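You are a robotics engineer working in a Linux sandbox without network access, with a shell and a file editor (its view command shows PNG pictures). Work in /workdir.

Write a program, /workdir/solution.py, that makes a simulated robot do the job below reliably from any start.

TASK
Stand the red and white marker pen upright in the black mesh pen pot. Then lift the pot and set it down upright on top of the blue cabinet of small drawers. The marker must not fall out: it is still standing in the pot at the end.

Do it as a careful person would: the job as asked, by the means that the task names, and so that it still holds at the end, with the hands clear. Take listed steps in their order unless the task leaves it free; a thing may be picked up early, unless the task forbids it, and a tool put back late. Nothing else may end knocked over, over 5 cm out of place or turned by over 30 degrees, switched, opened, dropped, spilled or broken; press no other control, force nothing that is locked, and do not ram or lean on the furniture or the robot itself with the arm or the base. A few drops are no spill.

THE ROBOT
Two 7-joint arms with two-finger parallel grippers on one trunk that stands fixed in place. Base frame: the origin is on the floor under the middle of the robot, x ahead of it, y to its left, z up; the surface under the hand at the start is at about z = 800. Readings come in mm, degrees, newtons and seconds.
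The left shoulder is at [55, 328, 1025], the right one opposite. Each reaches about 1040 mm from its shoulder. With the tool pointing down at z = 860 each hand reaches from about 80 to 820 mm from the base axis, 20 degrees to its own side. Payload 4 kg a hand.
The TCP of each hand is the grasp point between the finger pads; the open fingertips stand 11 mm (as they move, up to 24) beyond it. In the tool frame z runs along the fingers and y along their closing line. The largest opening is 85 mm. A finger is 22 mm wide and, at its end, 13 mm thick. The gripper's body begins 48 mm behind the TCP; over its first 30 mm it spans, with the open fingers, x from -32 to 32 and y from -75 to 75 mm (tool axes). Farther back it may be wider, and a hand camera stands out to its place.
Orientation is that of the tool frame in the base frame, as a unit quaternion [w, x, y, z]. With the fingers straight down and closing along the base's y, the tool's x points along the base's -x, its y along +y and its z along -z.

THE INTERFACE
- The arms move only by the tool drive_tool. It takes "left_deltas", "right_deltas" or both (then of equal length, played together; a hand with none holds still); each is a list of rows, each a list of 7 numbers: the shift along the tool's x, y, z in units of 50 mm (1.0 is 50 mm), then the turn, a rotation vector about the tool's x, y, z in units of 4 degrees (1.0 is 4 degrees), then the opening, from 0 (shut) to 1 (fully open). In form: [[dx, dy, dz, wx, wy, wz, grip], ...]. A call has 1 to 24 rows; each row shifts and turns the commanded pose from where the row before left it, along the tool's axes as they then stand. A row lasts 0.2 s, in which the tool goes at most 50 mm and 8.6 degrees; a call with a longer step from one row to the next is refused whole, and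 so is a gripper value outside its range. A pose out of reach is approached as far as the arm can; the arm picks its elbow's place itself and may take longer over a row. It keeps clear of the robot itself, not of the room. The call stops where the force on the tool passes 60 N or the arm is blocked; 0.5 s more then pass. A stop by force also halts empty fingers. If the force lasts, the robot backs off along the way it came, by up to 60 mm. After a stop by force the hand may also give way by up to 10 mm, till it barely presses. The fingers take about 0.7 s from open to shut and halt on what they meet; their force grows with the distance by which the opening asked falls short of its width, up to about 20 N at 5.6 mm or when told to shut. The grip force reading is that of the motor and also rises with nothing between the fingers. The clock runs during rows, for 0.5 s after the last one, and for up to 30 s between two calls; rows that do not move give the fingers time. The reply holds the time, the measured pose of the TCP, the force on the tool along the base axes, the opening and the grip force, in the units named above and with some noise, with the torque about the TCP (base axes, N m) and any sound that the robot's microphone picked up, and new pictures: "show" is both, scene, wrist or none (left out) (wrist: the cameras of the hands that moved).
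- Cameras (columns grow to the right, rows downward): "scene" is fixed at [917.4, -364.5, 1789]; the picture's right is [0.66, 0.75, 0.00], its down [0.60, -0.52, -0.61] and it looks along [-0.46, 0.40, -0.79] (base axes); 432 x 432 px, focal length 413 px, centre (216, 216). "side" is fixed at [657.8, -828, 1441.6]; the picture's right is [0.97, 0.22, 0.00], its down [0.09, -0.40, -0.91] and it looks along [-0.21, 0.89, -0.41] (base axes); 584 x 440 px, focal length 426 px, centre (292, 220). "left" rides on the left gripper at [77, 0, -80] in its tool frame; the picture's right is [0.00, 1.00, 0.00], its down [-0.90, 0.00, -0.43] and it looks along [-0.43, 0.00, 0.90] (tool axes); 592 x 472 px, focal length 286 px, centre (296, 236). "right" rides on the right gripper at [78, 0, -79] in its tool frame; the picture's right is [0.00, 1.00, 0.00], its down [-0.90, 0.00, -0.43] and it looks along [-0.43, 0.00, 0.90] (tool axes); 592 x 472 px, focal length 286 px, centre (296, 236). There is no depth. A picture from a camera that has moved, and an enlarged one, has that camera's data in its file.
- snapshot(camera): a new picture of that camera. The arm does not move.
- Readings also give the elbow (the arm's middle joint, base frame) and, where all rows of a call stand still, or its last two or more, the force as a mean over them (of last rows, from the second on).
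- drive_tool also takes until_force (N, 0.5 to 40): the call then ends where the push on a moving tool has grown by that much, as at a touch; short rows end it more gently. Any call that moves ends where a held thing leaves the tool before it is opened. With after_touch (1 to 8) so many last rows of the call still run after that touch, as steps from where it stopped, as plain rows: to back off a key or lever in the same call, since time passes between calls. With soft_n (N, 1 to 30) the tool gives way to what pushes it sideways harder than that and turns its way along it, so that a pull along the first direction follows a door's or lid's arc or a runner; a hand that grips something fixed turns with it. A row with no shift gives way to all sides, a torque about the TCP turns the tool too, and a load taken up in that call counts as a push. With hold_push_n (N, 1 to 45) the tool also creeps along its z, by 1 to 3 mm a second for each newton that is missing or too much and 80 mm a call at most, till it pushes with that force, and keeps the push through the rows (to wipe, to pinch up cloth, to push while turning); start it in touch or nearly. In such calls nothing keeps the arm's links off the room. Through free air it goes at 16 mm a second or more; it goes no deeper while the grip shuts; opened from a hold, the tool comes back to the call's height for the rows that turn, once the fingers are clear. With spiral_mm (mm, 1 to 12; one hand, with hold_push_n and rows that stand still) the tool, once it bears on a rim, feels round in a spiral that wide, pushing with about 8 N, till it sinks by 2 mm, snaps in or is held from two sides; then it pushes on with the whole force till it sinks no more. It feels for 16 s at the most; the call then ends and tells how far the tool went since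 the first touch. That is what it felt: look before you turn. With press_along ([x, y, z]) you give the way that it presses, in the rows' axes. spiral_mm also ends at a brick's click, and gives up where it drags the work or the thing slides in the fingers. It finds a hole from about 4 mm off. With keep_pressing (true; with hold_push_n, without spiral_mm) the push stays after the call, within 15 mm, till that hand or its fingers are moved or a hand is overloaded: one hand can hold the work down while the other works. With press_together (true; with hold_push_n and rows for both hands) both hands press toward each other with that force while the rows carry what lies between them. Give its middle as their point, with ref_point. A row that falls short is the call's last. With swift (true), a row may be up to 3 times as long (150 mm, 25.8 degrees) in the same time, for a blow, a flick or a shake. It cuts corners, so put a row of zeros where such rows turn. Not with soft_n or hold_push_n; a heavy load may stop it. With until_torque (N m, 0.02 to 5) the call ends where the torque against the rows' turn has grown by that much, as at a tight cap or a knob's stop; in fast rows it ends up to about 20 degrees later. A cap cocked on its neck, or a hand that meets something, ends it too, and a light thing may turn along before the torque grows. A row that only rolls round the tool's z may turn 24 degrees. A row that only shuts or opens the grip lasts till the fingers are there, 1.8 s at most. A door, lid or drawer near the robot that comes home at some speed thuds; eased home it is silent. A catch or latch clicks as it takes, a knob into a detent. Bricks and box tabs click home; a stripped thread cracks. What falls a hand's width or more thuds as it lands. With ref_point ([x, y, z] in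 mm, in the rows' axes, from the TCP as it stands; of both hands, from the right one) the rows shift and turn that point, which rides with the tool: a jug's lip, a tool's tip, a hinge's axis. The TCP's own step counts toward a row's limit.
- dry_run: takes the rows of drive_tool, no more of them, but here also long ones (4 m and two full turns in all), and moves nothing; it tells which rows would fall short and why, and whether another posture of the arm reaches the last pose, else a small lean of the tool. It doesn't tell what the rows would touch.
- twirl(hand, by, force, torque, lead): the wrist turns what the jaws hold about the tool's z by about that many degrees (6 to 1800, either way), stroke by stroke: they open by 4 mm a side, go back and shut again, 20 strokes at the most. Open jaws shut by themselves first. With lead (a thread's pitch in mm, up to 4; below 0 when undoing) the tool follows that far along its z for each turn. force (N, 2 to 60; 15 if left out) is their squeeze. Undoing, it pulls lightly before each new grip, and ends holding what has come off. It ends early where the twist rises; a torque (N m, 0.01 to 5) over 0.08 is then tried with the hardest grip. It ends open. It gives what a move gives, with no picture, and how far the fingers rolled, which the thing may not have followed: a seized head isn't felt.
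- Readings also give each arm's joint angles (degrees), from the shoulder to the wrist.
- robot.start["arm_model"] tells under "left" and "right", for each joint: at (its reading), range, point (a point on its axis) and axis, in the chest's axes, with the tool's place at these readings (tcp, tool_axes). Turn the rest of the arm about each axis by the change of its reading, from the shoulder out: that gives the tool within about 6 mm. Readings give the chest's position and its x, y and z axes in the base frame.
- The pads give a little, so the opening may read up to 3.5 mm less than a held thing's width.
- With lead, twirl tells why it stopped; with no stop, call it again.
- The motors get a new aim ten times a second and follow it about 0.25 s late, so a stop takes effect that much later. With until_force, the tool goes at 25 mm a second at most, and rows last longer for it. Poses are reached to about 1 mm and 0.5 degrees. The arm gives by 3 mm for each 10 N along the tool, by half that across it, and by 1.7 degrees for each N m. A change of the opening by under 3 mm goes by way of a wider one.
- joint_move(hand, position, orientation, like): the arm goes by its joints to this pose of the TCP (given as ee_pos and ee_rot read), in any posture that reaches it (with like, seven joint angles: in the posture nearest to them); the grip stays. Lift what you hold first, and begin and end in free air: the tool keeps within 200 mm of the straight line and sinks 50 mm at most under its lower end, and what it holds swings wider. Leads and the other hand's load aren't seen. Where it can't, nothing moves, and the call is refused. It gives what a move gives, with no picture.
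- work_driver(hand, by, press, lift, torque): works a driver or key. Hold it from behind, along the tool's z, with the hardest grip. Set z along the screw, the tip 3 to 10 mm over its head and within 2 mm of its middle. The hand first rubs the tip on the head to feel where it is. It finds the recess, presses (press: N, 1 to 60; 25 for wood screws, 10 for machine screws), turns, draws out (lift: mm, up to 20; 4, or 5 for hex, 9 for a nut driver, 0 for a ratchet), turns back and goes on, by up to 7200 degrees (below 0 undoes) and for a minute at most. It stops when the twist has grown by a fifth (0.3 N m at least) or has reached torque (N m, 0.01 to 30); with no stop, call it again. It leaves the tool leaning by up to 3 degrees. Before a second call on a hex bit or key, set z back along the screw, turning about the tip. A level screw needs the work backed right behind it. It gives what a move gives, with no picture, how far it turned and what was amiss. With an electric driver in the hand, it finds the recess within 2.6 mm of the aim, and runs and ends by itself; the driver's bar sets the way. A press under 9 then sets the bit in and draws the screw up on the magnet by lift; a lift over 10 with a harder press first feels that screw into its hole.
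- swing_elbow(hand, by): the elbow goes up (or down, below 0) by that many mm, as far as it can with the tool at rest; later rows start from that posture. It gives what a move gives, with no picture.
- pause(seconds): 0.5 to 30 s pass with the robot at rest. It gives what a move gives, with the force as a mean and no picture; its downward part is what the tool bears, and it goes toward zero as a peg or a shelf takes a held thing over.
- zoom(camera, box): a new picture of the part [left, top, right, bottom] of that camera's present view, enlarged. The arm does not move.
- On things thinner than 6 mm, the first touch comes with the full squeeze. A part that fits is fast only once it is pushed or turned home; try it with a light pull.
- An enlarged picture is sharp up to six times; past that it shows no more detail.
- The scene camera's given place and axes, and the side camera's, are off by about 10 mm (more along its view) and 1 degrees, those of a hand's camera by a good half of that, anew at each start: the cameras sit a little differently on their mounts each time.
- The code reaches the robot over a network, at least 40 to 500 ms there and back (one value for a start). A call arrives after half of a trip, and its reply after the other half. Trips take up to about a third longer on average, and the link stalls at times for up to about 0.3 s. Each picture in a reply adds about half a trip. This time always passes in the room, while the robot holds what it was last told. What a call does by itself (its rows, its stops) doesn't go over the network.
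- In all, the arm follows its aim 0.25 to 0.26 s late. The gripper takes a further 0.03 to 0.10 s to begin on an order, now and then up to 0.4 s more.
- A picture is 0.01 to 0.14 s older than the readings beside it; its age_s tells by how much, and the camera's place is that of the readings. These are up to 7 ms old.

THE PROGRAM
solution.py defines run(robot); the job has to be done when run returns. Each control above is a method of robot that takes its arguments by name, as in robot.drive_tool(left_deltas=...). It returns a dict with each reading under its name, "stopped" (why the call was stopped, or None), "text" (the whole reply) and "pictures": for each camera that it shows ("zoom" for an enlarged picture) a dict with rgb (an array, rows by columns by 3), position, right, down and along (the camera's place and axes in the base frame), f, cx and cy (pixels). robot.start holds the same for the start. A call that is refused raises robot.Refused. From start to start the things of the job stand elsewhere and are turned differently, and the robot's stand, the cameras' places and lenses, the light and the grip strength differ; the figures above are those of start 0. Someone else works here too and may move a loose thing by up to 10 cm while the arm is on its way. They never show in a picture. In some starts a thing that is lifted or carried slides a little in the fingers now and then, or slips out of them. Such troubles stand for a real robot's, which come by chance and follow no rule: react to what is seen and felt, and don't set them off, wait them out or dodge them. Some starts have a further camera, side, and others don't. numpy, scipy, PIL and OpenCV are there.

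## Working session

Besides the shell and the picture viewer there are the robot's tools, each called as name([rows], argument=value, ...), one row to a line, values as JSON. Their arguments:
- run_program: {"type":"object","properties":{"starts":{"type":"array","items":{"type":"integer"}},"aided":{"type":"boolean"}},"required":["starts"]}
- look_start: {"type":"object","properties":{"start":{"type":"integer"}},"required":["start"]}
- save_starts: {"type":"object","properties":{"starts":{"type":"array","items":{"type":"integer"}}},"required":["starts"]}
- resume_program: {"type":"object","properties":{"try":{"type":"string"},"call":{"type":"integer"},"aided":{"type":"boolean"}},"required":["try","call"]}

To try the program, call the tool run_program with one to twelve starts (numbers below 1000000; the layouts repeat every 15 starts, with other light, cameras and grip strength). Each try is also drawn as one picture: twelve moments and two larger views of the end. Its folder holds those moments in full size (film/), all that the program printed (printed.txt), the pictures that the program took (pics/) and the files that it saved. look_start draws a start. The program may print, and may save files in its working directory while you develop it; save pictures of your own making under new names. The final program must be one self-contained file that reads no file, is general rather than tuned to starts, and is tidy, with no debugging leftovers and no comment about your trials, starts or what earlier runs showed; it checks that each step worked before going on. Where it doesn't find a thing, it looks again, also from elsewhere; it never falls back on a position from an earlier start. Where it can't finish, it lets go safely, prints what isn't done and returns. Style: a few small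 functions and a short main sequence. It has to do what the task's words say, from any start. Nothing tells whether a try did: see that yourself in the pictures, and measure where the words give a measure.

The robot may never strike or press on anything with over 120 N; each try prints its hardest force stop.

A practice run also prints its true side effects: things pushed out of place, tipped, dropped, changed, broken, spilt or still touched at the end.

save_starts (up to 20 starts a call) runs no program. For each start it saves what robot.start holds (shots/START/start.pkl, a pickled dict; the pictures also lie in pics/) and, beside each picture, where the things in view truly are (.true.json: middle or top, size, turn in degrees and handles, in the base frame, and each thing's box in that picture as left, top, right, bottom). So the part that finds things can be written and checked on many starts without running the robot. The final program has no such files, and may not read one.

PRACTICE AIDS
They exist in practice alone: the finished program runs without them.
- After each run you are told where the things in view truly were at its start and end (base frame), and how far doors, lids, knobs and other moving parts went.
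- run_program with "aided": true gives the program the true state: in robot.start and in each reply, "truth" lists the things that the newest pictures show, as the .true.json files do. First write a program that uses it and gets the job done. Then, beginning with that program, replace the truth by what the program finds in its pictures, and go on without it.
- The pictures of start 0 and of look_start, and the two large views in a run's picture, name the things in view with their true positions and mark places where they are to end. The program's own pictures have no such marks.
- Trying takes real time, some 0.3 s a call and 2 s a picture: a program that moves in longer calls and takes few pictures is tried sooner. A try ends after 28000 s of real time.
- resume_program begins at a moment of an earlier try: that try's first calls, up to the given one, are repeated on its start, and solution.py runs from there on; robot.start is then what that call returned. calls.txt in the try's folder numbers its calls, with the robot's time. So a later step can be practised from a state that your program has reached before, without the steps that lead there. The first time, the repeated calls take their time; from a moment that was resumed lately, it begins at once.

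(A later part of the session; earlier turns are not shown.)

View /workdir/dev/m_scene.png

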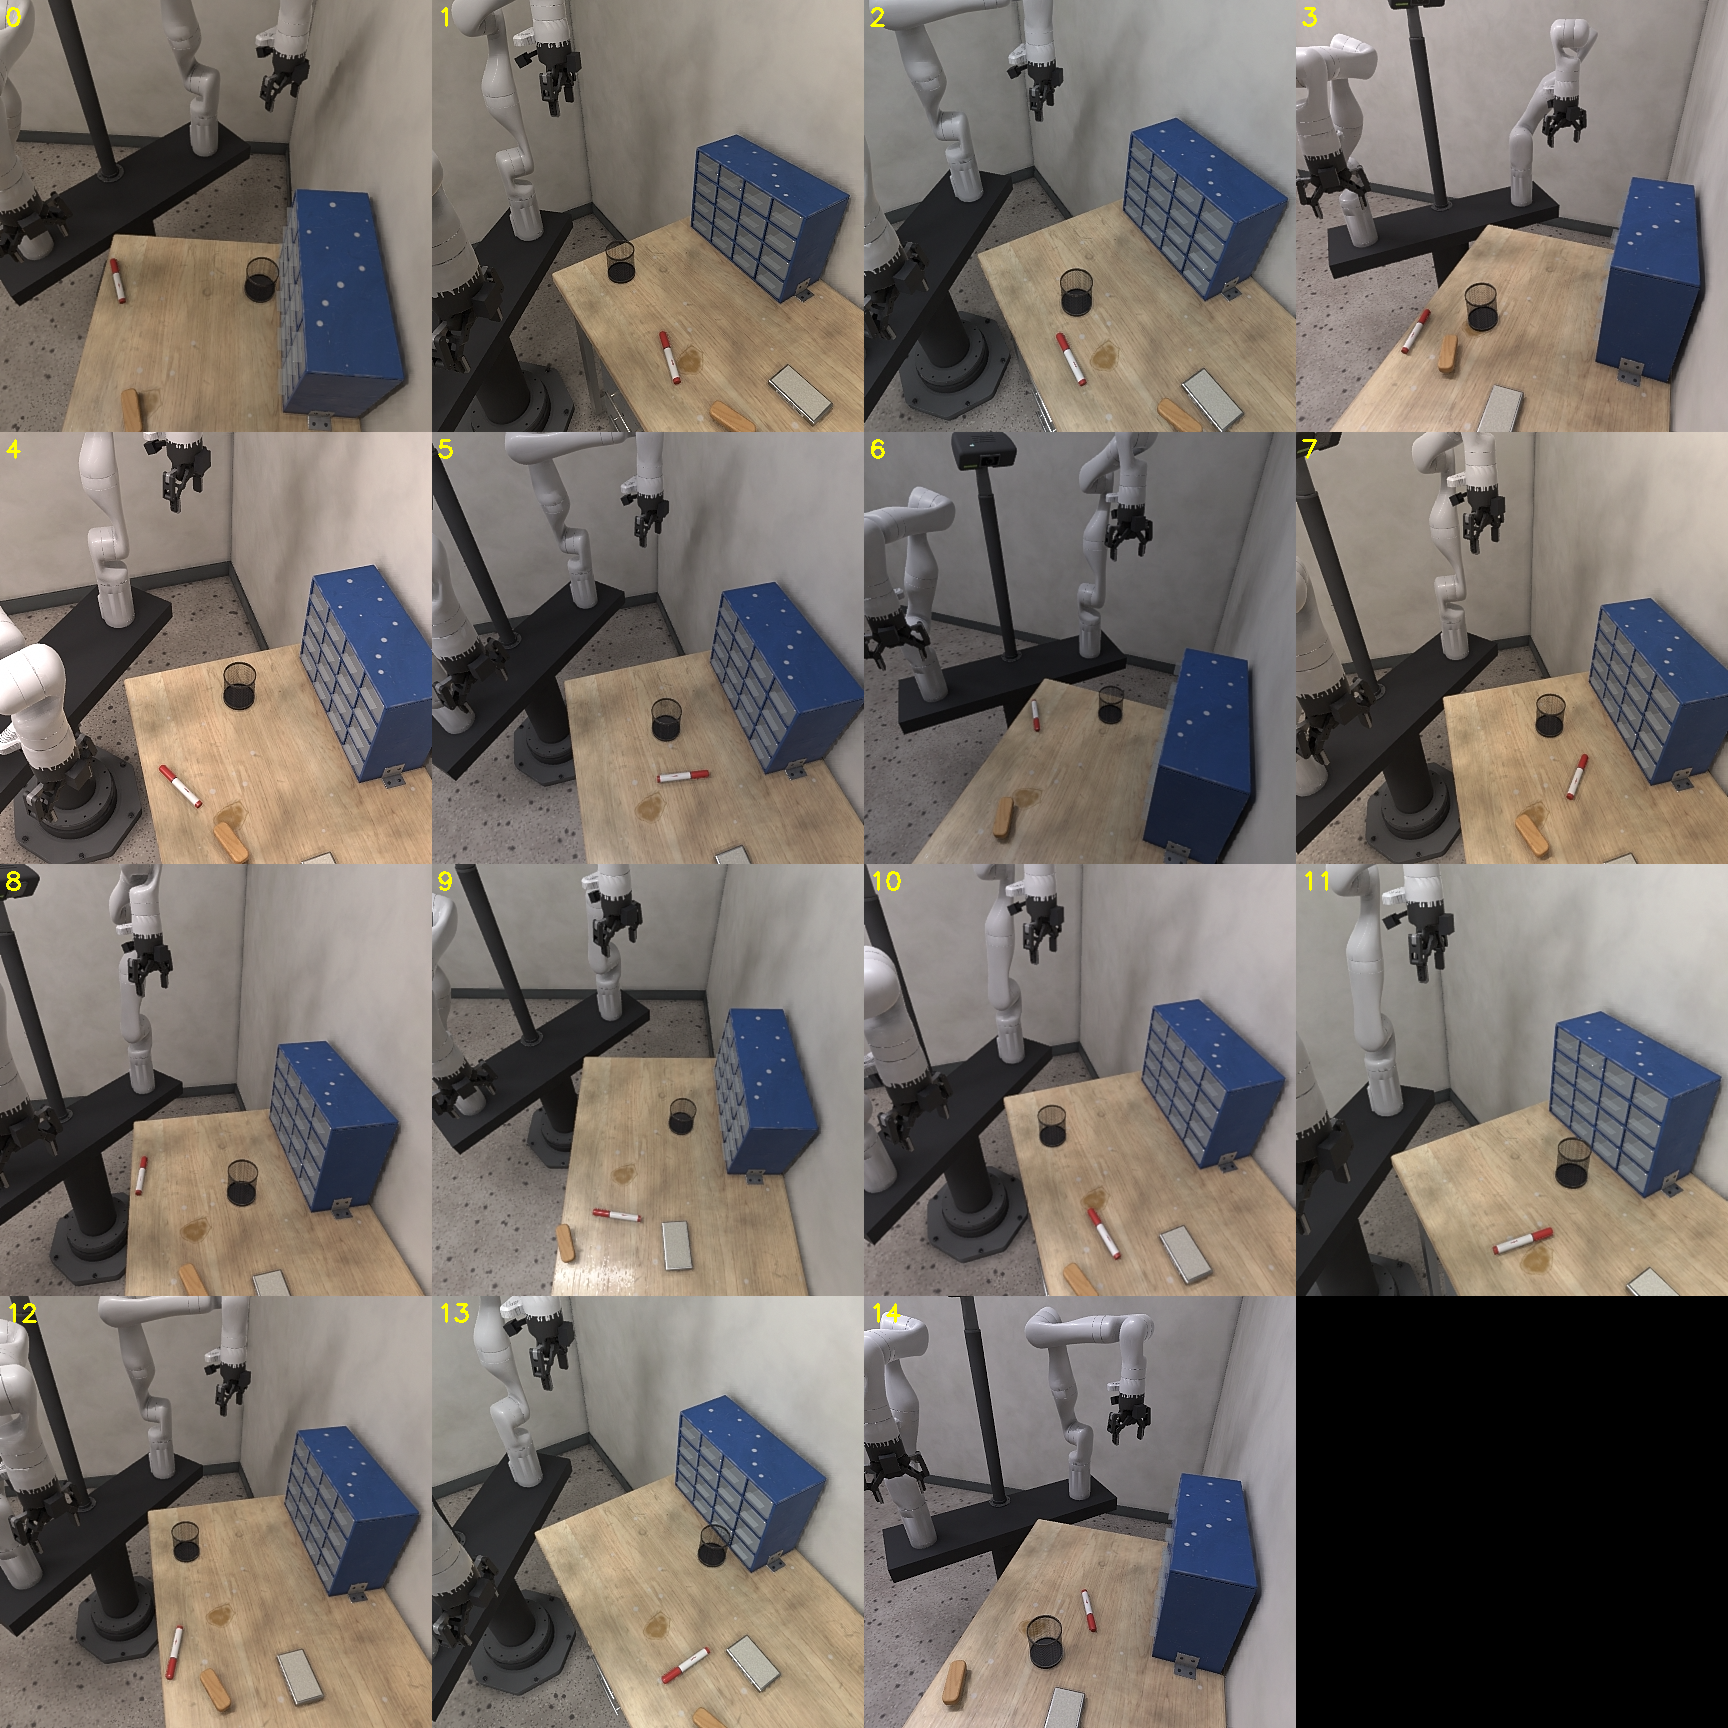

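View /workdir/dev/m_right.png

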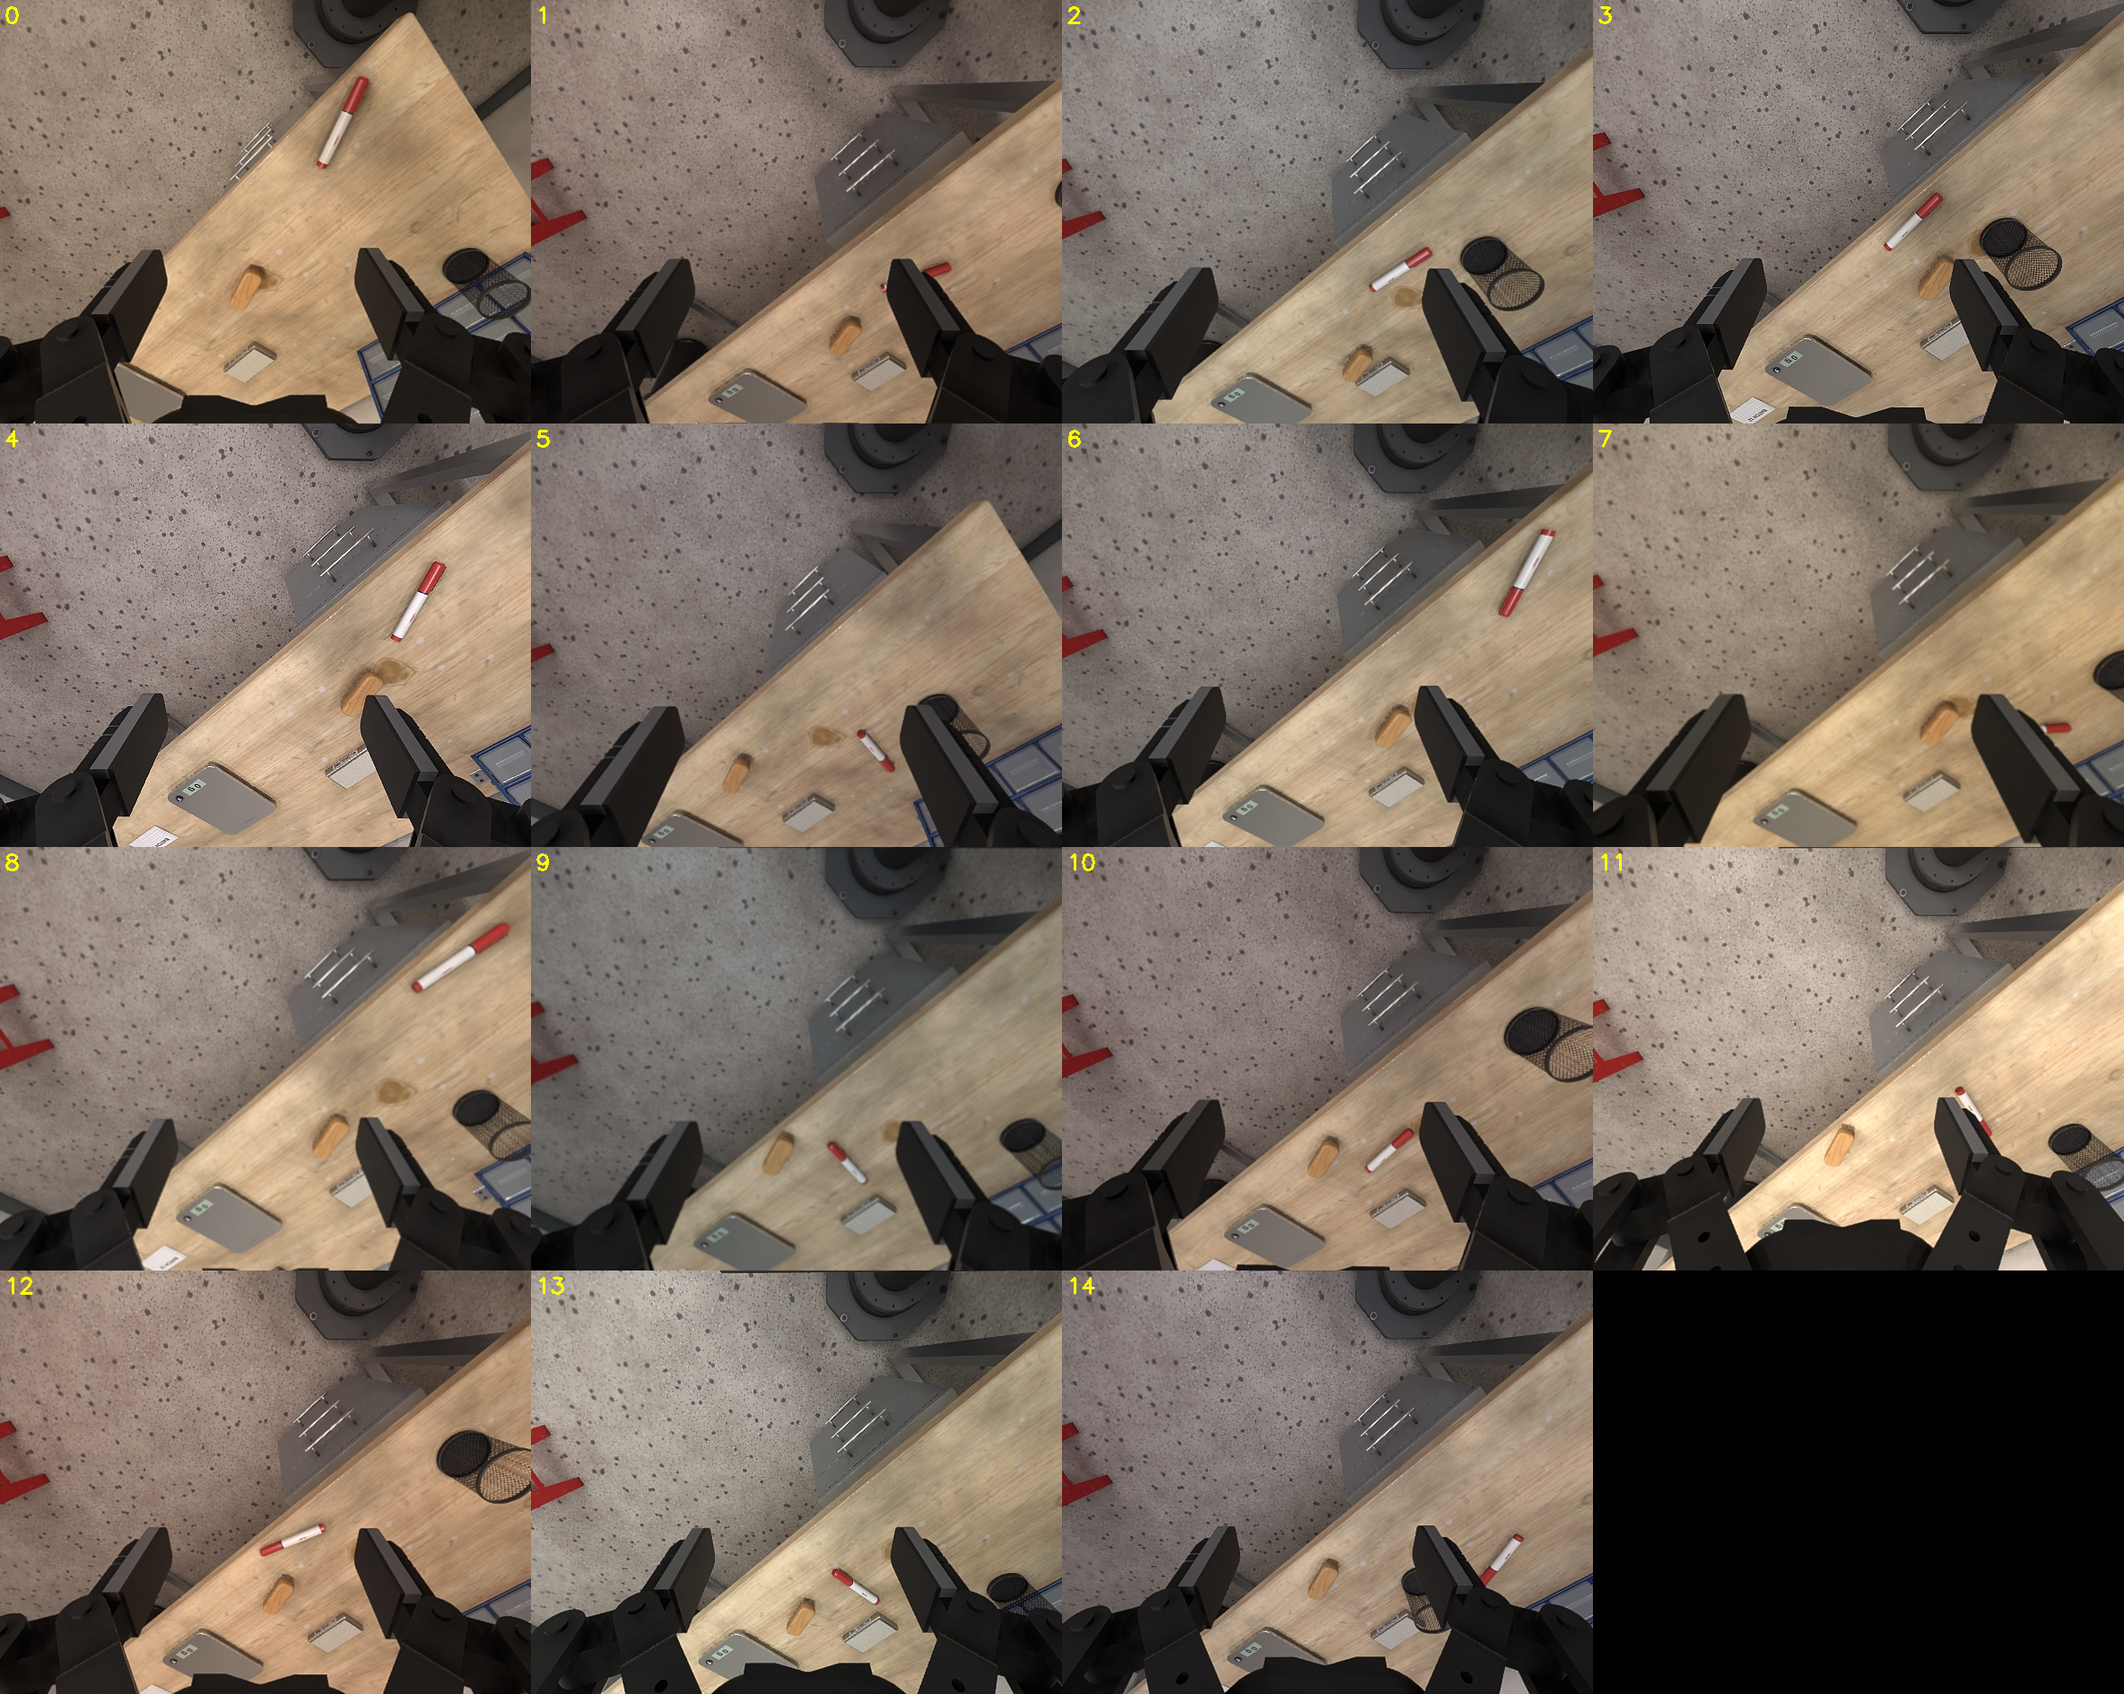

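View /workdir/dev/m_left.png

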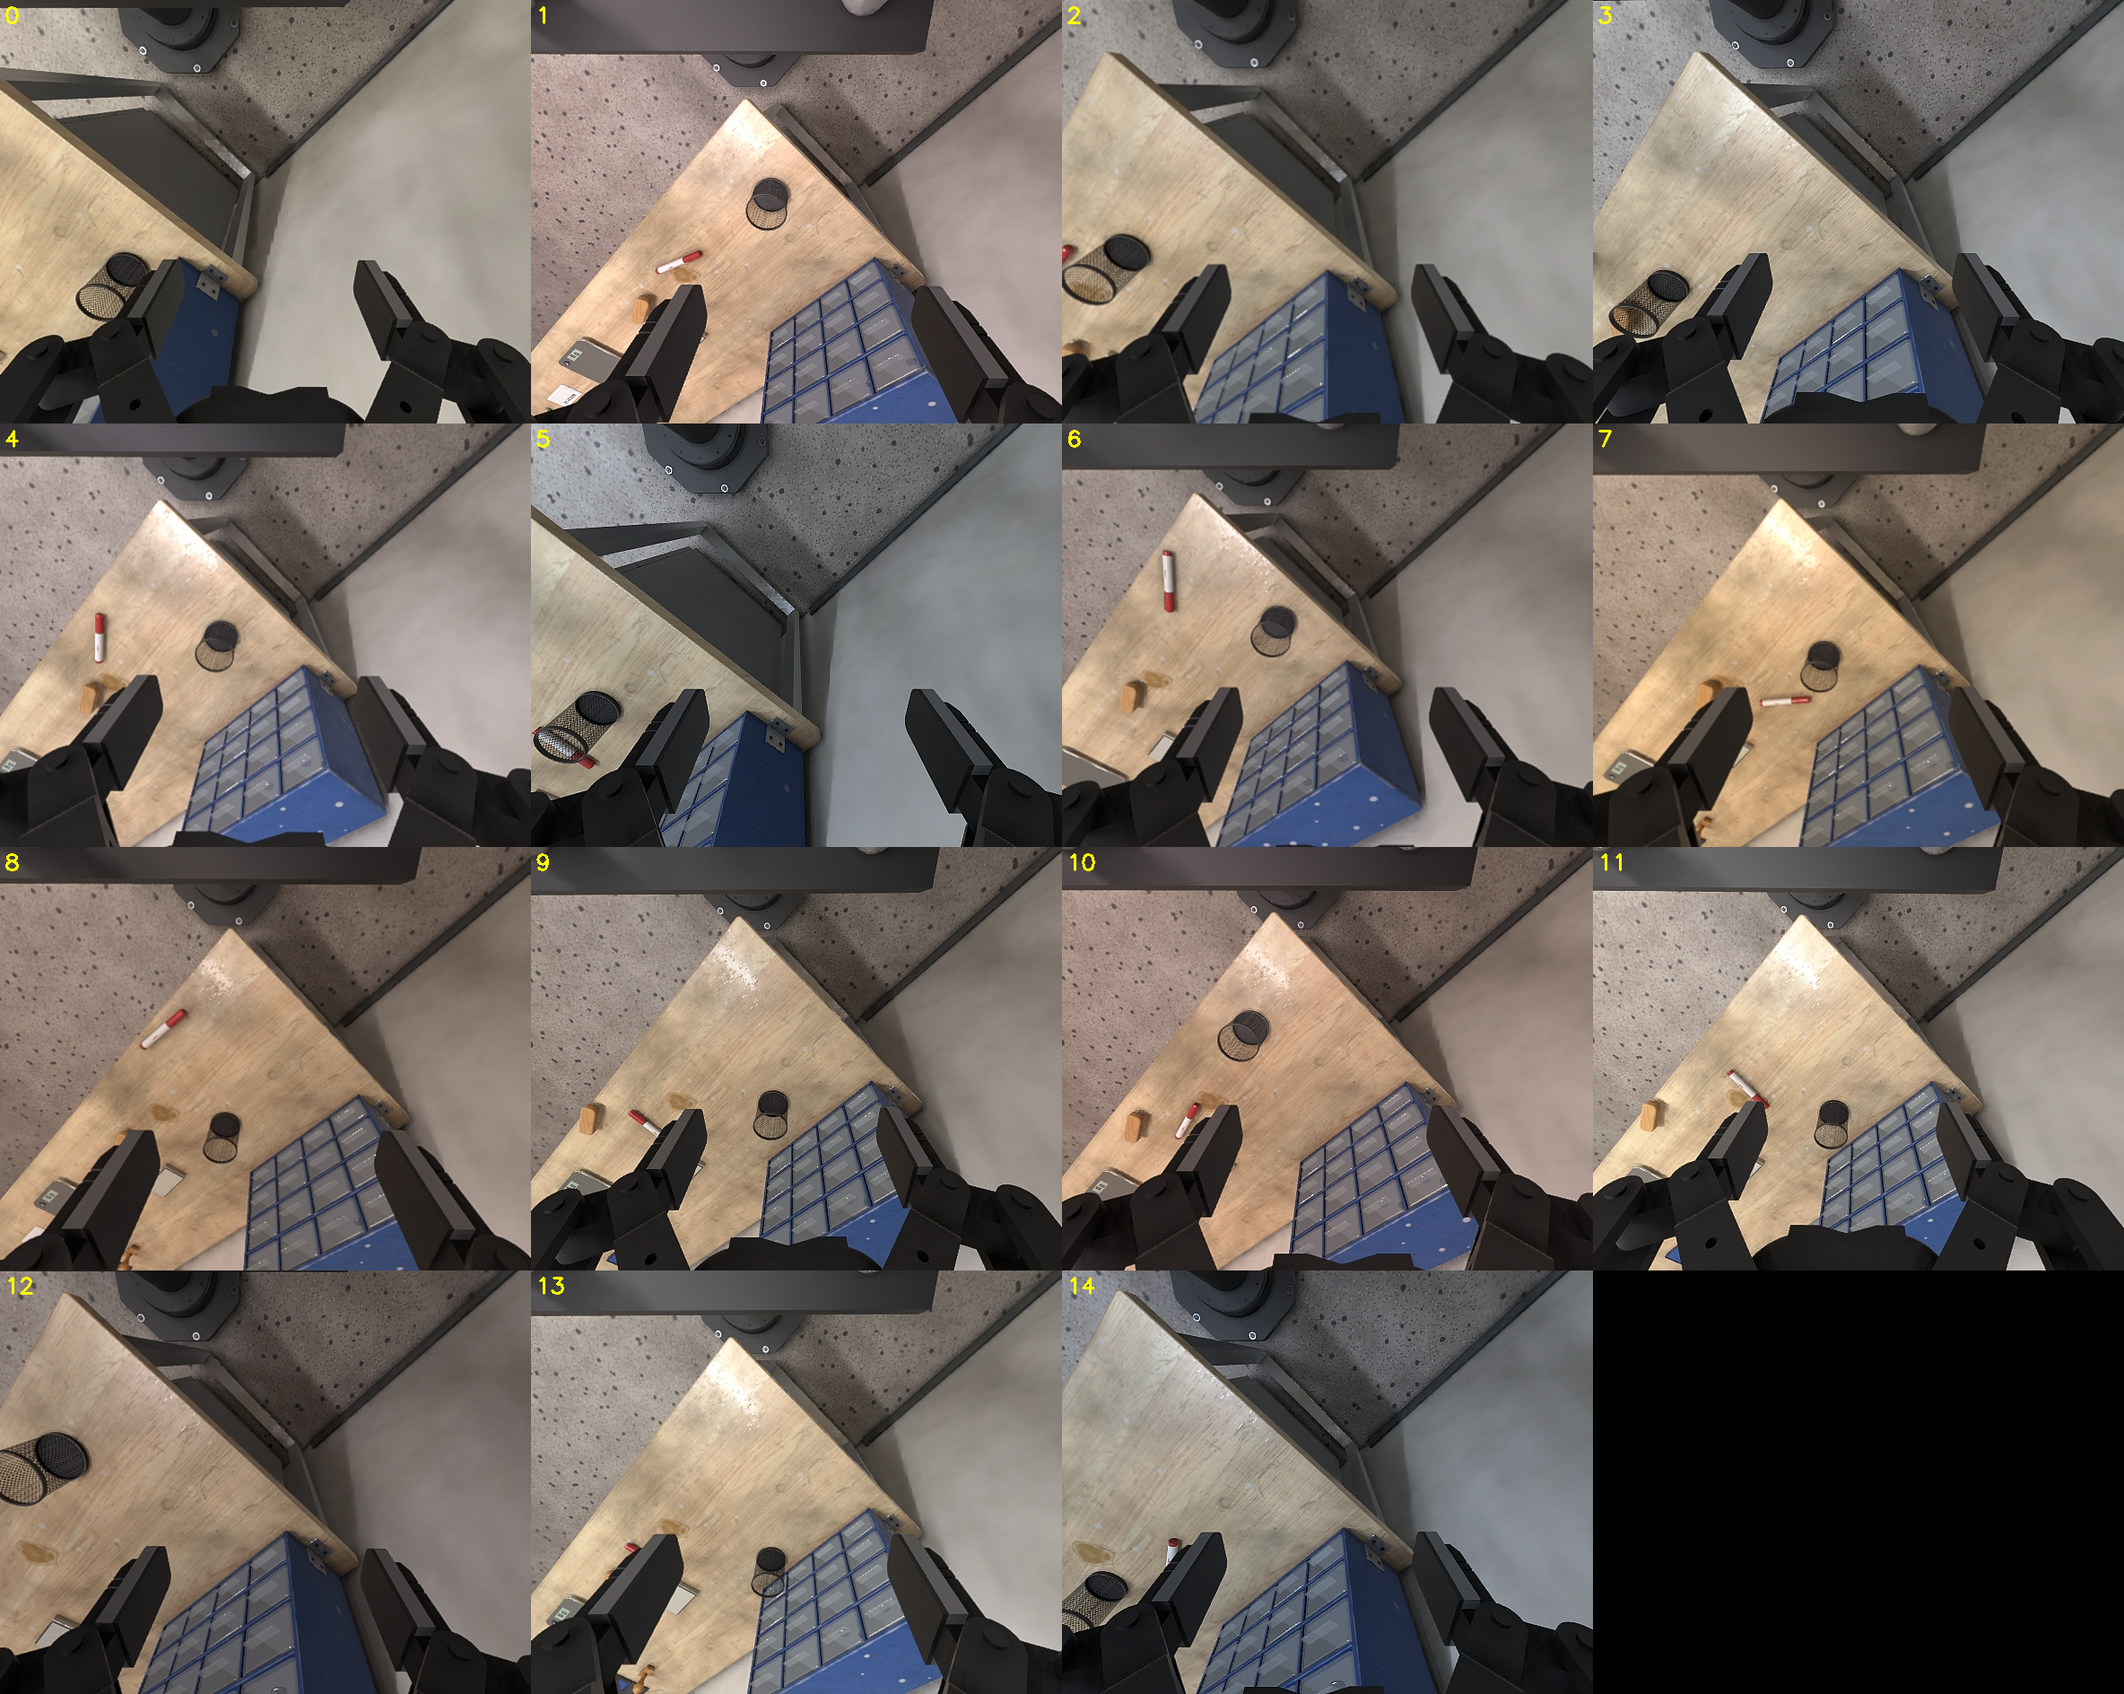

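View /workdir/dev/m_side.png

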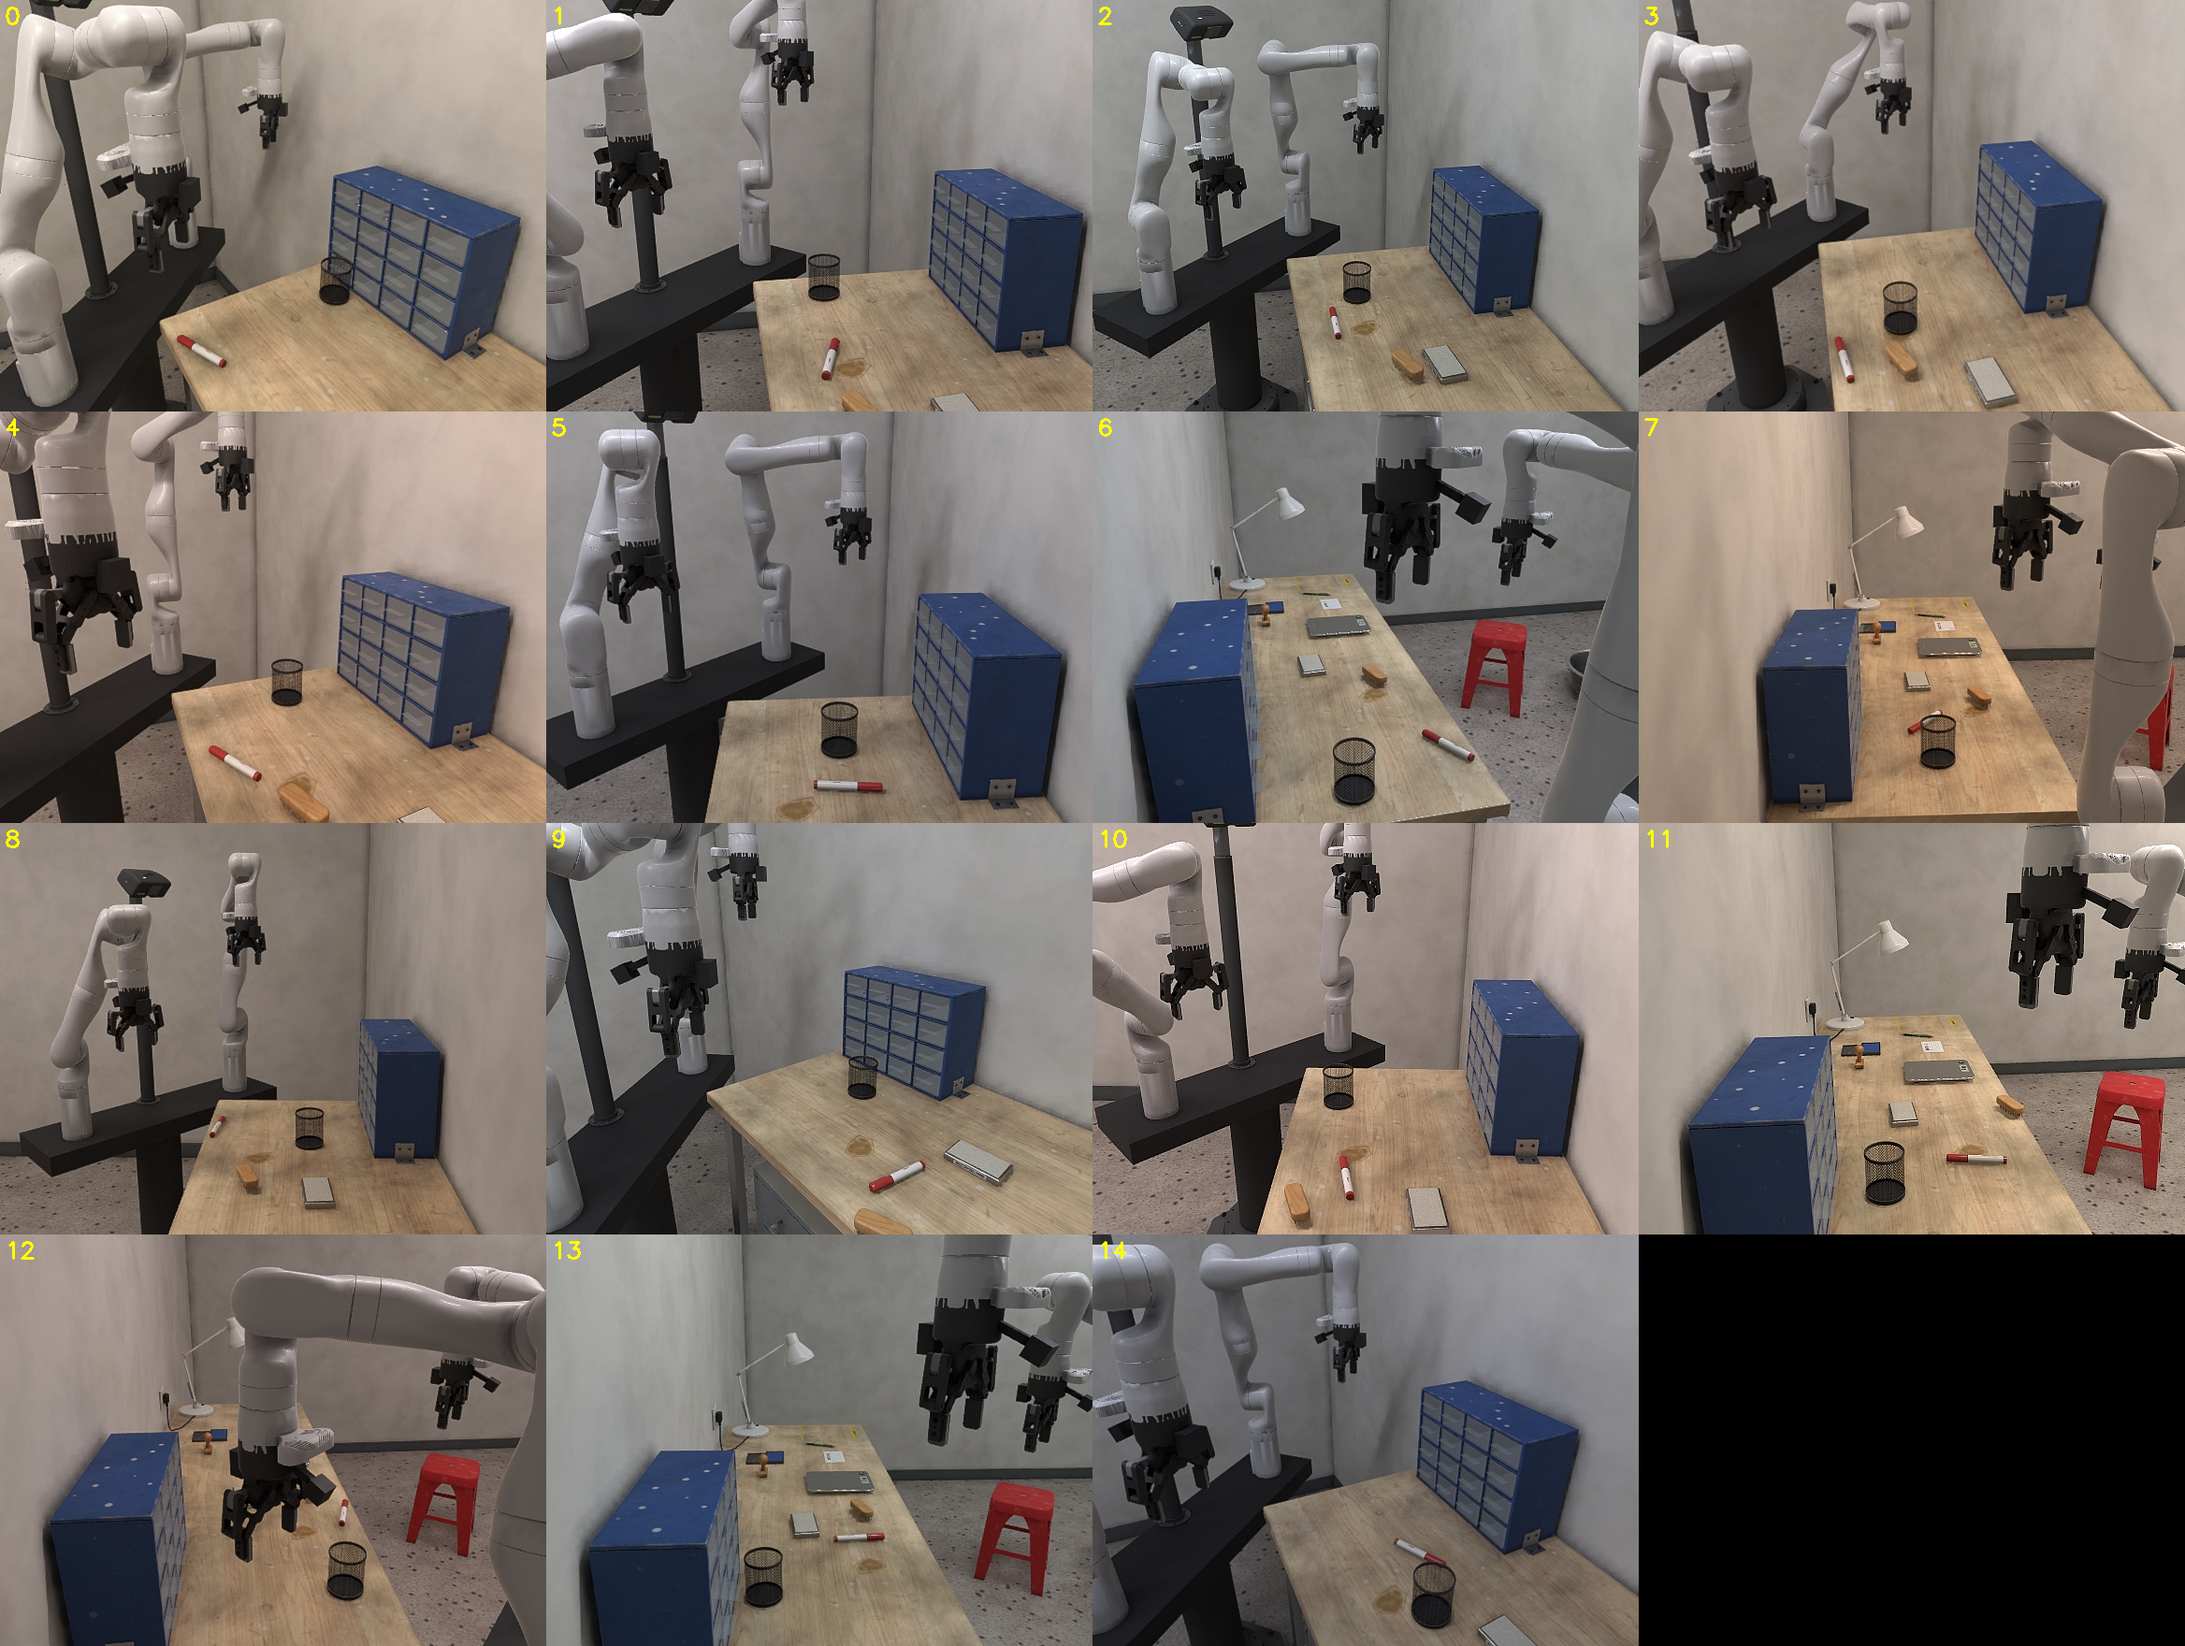

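```bash
cd /workdir; cat > dev/base.py <<'E'
import numpy as np, pickle, time
from scipy.spatial.transform import Rotation as Rot
def pose(r,h):
    w,x,y,z=r[h+'_ee_rot']; return np.array(r[h+'_ee_pos'],float), Rot.from_quat([x,y,z,w]).as_matrix()
def frame(az,tilt,roll=0):
    R=Rot.from_euler('z',az,degrees=True)*Rot.from_euler('y',180-tilt,degrees=True)*Rot.from_euler('z',roll,degrees=True)
    return R.as_matrix()
def rows(p0,R0,p1,R1,grip,step=40,ang=7):
    rv=Rot.from_matrix(R0.T@R1).as_rotvec()
    n=int(max(1,np.ceil(np.linalg.norm(p1-p0)/step),np.ceil(np.degrees(np.linalg.norm(rv))/ang)))
    out=[]
    for i in range(n):
        R=R0@Rot.from_rotvec(rv*i/n).as_matrix()
        out.append([*(R.T@(p1-p0)/n/50),*(np.degrees(rv)/n/4),grip])
    return [[float(v) for v in r] for r in out]
class A:
    def __init__(s,robot): s.robot=robot; s.r=robot.start
    def go(s,h,p,R,grip=1,show='none',step=40,**k):
        rr=rows(*pose(s.r,h),np.array(p,float),R,grip,step)
        for i in range(0,len(rr),24):
            s.r=s.robot.drive_tool(**{h+'_deltas':rr[i:i+24]},show=show if i+24>=len(rr) else 'none',**k)
            if s.r['stopped']: break
        q,Q=pose(s.r,h)
        print(h,'t',s.r['time'],'err',np.round(q-p,1),round(np.degrees(Rot.from_matrix(Q.T@R).magnitude()),2),s.r[h+'_joint angles'],s.r[h+'_elbow'],s.r['stopped'],'gap',s.r[h+'_finger_gap'],s.r[h+'_ft_force'])
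        return s.r
def thing(r,name):
    return next(t for t in r['truth'] if t['name']==name)
E
cat dev/base.py > solution.py; cat >> solution.py <<'E'
def run(robot):
    a=A(robot)
    print(type(robot.start['truth']), [t['name'] for t in robot.start['truth']])
    pot=np.array(thing(robot.start,'pen pot')['centre']); mk=np.array(thing(robot.start,'marker pen')['centre'])
    p,R=pose(a.r,'right')
    d=robot.dry_run(right_deltas=rows(p,R,np.array([900,0,900.]),frame(0,0),1,4000,700)); print(d)
    d=robot.dry_run(right_deltas=rows(p,R,np.array([600,0,1000.]),frame(0,45,180),1,4000,700)); print(d)
    d=robot.dry_run(right_deltas=rows(p,R,np.array([600,0,1000.]),frame(0,45),1,4000,700)); print(d)
    z=robot.zoom(camera='scene',box=[200,220,300,320]); print({k:v for k,v in z.items() if k not in('pictures','truth')}); print({k:(v.shape if k=='rgb' else v) for k,v in z['pictures']['zoom'].items()})
    z=robot.snapshot(camera='right'); print(z.keys())
    r=a.go('right',mk+[0,0,120],frame(0,0),show='wrist'); print(r['text']); print(r.keys())
    a.go('right',mk+[0,0,250],frame(0,0))
    a.go('right',pot+[-60,-60,200],frame(45,20),show='wrist')
    a.go('right',pot+[-80,-80,100],frame(45,50),show='both')
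    robot.zoom(camera='right',box=[150,100,450,400])
    a.go('right',pot+[-80,-80,200],frame(45,50))
    a.go('right',pot+[-80,-80,200],frame(45,50,90))
    a.go('right',pot+[-80,-80,200],frame(45,50,179),show='both')
    a.go('right',pot+[-80,-80,100],frame(45,50,180),show='both')
    robot.zoom(camera='right',box=[150,100,450,400])
    robot.snapshot(camera='side')
    a.go('right',pot+[-80,-80,30],frame(45,70,180),show='both')
    robot.zoom(camera='right',box=[150,100,450,400])
    robot.snapshot(camera='side')
E
```

```text
(no output)
```

run_program(starts=[2], aided=true)

```text
start 2: the program ran to its end; ended at 25 s after 19 calls; force stops 0; side effects: none; picture: runs/002_start2/film.png
truly, at the start (base frame, mm): marker pen middle [610.0, -196.0, 809.0], turned 133.0 degrees; pen pot middle [579.0, -45.0, 849.0], turned 132.0 degrees; small parts cabinet top top [819.0, 253.0, 1100.0], turned -45.0 degrees; top left small parts cabinet drawer middle [712.0, 352.0, 1048.0], slid to 0.0 (shut 0.0, open 125.0); second left small parts cabinet drawer middle [712.0, 352.0, 975.0], slid to 0.0 (shut 0.0, open 125.0); third left small parts cabinet drawer middle [712.0, 352.0, 902.0], slid to 0.0 (shut 0.0, open 125.0); top second small parts cabinet drawer middle [781.0, 284.0, 1048.0], slid to 0.0 (shut 0.0, open 125.0); second second small parts cabinet drawer middle [781.0, 284.0, 975.0], slid to 0.0 (shut 0.0, open 125.0)
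truly, at the end (base frame, mm): marker pen middle [610.0, -196.0, 809.0], turned 133.0 degrees; pen pot middle [579.0, -45.0, 849.0], turned 132.0 degrees; small parts cabinet top top [819.0, 253.0, 1100.0], turned -45.0 degrees; top left small parts cabinet drawer middle [712.0, 352.0, 1048.0], slid to 0.0 (shut 0.0, open 125.0); second left small parts cabinet drawer middle [712.0, 352.0, 975.0], slid to 0.0 (shut 0.0, open 125.0); nail brush middle [866.0, -265.0, 817.0], turned -25.0 degrees; third left small parts cabinet drawer middle [712.0, 352.0, 902.0], slid to 0.0 (shut 0.0, open 125.0); top second small parts cabinet drawer middle [781.0, 284.0, 1048.0], slid to 0.0 (shut 0.0, open 125.0); second second small parts cabinet drawer middle [781.0, 284.0, 975.0], slid to 0.0 (shut 0.0, open 125.0); top drawer unit drawer middle [679.0, -28.0, 503.0], slid to 0.0 (shut 0.0, open 455.0); alcohol pad middle [932.0, -199.0, 809.0], turned -41.0 degrees
truly, parts that move: top left small parts cabinet drawer slides from 0 (shut) to 125 (open) mm: 0 at the start, 0 to 0 on the way, 0 at the end; second left small parts cabinet drawer slides from 0 (shut) to 125 (open) mm: 0 at the start, 0 to 0 on the way, 0 at the end; third left small parts cabinet drawer slides from 0 (shut) to 125 (open) mm: 0 at the start, 0 to 0 on the way, 0 at the end; top second small parts cabinet drawer slides from 0 (shut) to 125 (open) mm: 0 at the start, 0 to 0 on the way, 0 at the end; second second small parts cabinet drawer slides from 0 (shut) to 125 (open) mm: 0 at the start, 0 to 0 on the way, 0 at the end; top drawer unit drawer slides from 0 (shut) to 455 (open) mm: 0 at the start, 0 to 0 on the way, 0 at the end
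 [ 0.4  1.1 -1.4] 0.26 [-140.2, -53.5, -114.6, 68.4, -47.0, 84.9, -161.7] [311.1, -100.4, 1270.3] None gap 85.2 [0.0, -0.2, 0.4]
time: 3.7
left_ee_pos: [373.7, 335.1, 1129.4]
left_ee_rot: [0.001, 0.0, 1.0, 0.0]
left_ft_force: [0.1, 0.6, 1.0]
left_wrist_torque: [0.01, 0.02, -0.01]
left_finger_gap: 85.3
left_gripper_force: 0.1
left_joint angles: [-107.6, -18.0, -79.9, 89.9, -17.8, 93.1, -152.7]
left_elbow: [88.9, 198.8, 1421.4]
right_ee_pos: [610.4, -194.9, 927.6]
right_ee_rot: [-0.002, 0.0, 1.0, -0.001]
right_ft_force: [0.0, -0.2, 0.4]
right_wrist_torque: [0.01, 0.0, 0.0]
right_finger_gap: 85.2
right_gripper_force: 0.0
right_joint angles: [-140.2, -53.5, -114.6, 68.4, -47.0, 84.9, -161.7]
right_elbow: [311.1, -100.4, 1270.3]
right joints allow a turn about the tool's z of: [20.0, -360.0]
chest position: [0.1, 0.1, 1025.0]
chest axes: [[1.0, 0.0, 0.0], [0.0, 1.0, 0.0], [0.0, 0.0, 1.0]]
dict_keys(['stopped', 'text', 'time', 'left_ee_pos', 'left_ee_rot', 'left_ft_force', 'left_wrist_torque', 'left_finger_gap', 'left_gripper_force', 'left_joint angles', 'left_elbow', 'right_ee_pos', 'right_ee_rot', 'right_ft_force', 'right_wrist_torque', 'right_finger_gap', 'right_gripper_force', 'right_joint angles', 'right_elbow', "right joints allow a turn about the tool's z of", 'chest position', 'chest axes', 'truth', 'pictures'])
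right t 6.1 err [-0.5  2.   1.2] 0.0 [-144.9, -46.8, -114.0, 50.5, -42.9, 101.9, -168.9] [305.1, -141.1, 1310.3] None gap 85.2 [-0.6, 0.2, -0.2]
right t 9.1 err [ 0.3 -2.4 -0.2] 0.38 [-119.0, -25.2, -116.1, 90.5, -40.0, 66.5, -124.4] [137.6, -160.2, 1401.8] None gap 85.2 [0.8, 0.7, -0.6]
right t 11.5 err [ 0.  -1.2 -0.8] 0.35 [-137.4, -24.2, -129.5, 133.7, -105.4, 52.0, -45.1] [181.3, -198.2, 1408.6] None gap 85.2 [-0.2, -0.6, -0.8]
right t 13.6 err [-0.4  0.8 -1. ] 0.08 [-127.8, -7.5, -126.4, 123.8, -78.3, 39.0, -76.0] [88.1, -273.4, 1442.5] None gap 85.2 [-0.3, 0.0, -0.9]
right t 16.9 err [ 1.  -0.4  2. ] 0.4 [-122.2, -8.3, -119.9, 123.2, -78.0, 40.3, -167.1] [84.0, -267.9, 1441.7] None gap 85.2 [-0.6, 0.3, 0.0]
right t 18.8 err [-1.2 -0.8  1.6] 75.08 [-105.9, -23.0, -89.6, 124.4, -87.1, 61.2, -175.6] [96.5, -163.0, 1407.5] None gap 85.2 [-1.1, 0.3, 0.2]
right t 20.2 err [-1.5 -0.6 96.1] 73.44 [-112.2, -14.8, -103.4, 126.1, -87.4, 50.0, -174.8] [92.4, -220.6, 1429.8] None gap 85.2 [0.1, 0.9, -0.4]
right t 23.7 err [-0.9 -2.1 22.2] 9.57 [-168.2, -45.7, -154.7, 145.0, -124.9, 86.7, -175.5] [352.2, -249.9, 1316.9] None gap 85.2 [-0.3, -0.6, -0.1]
```

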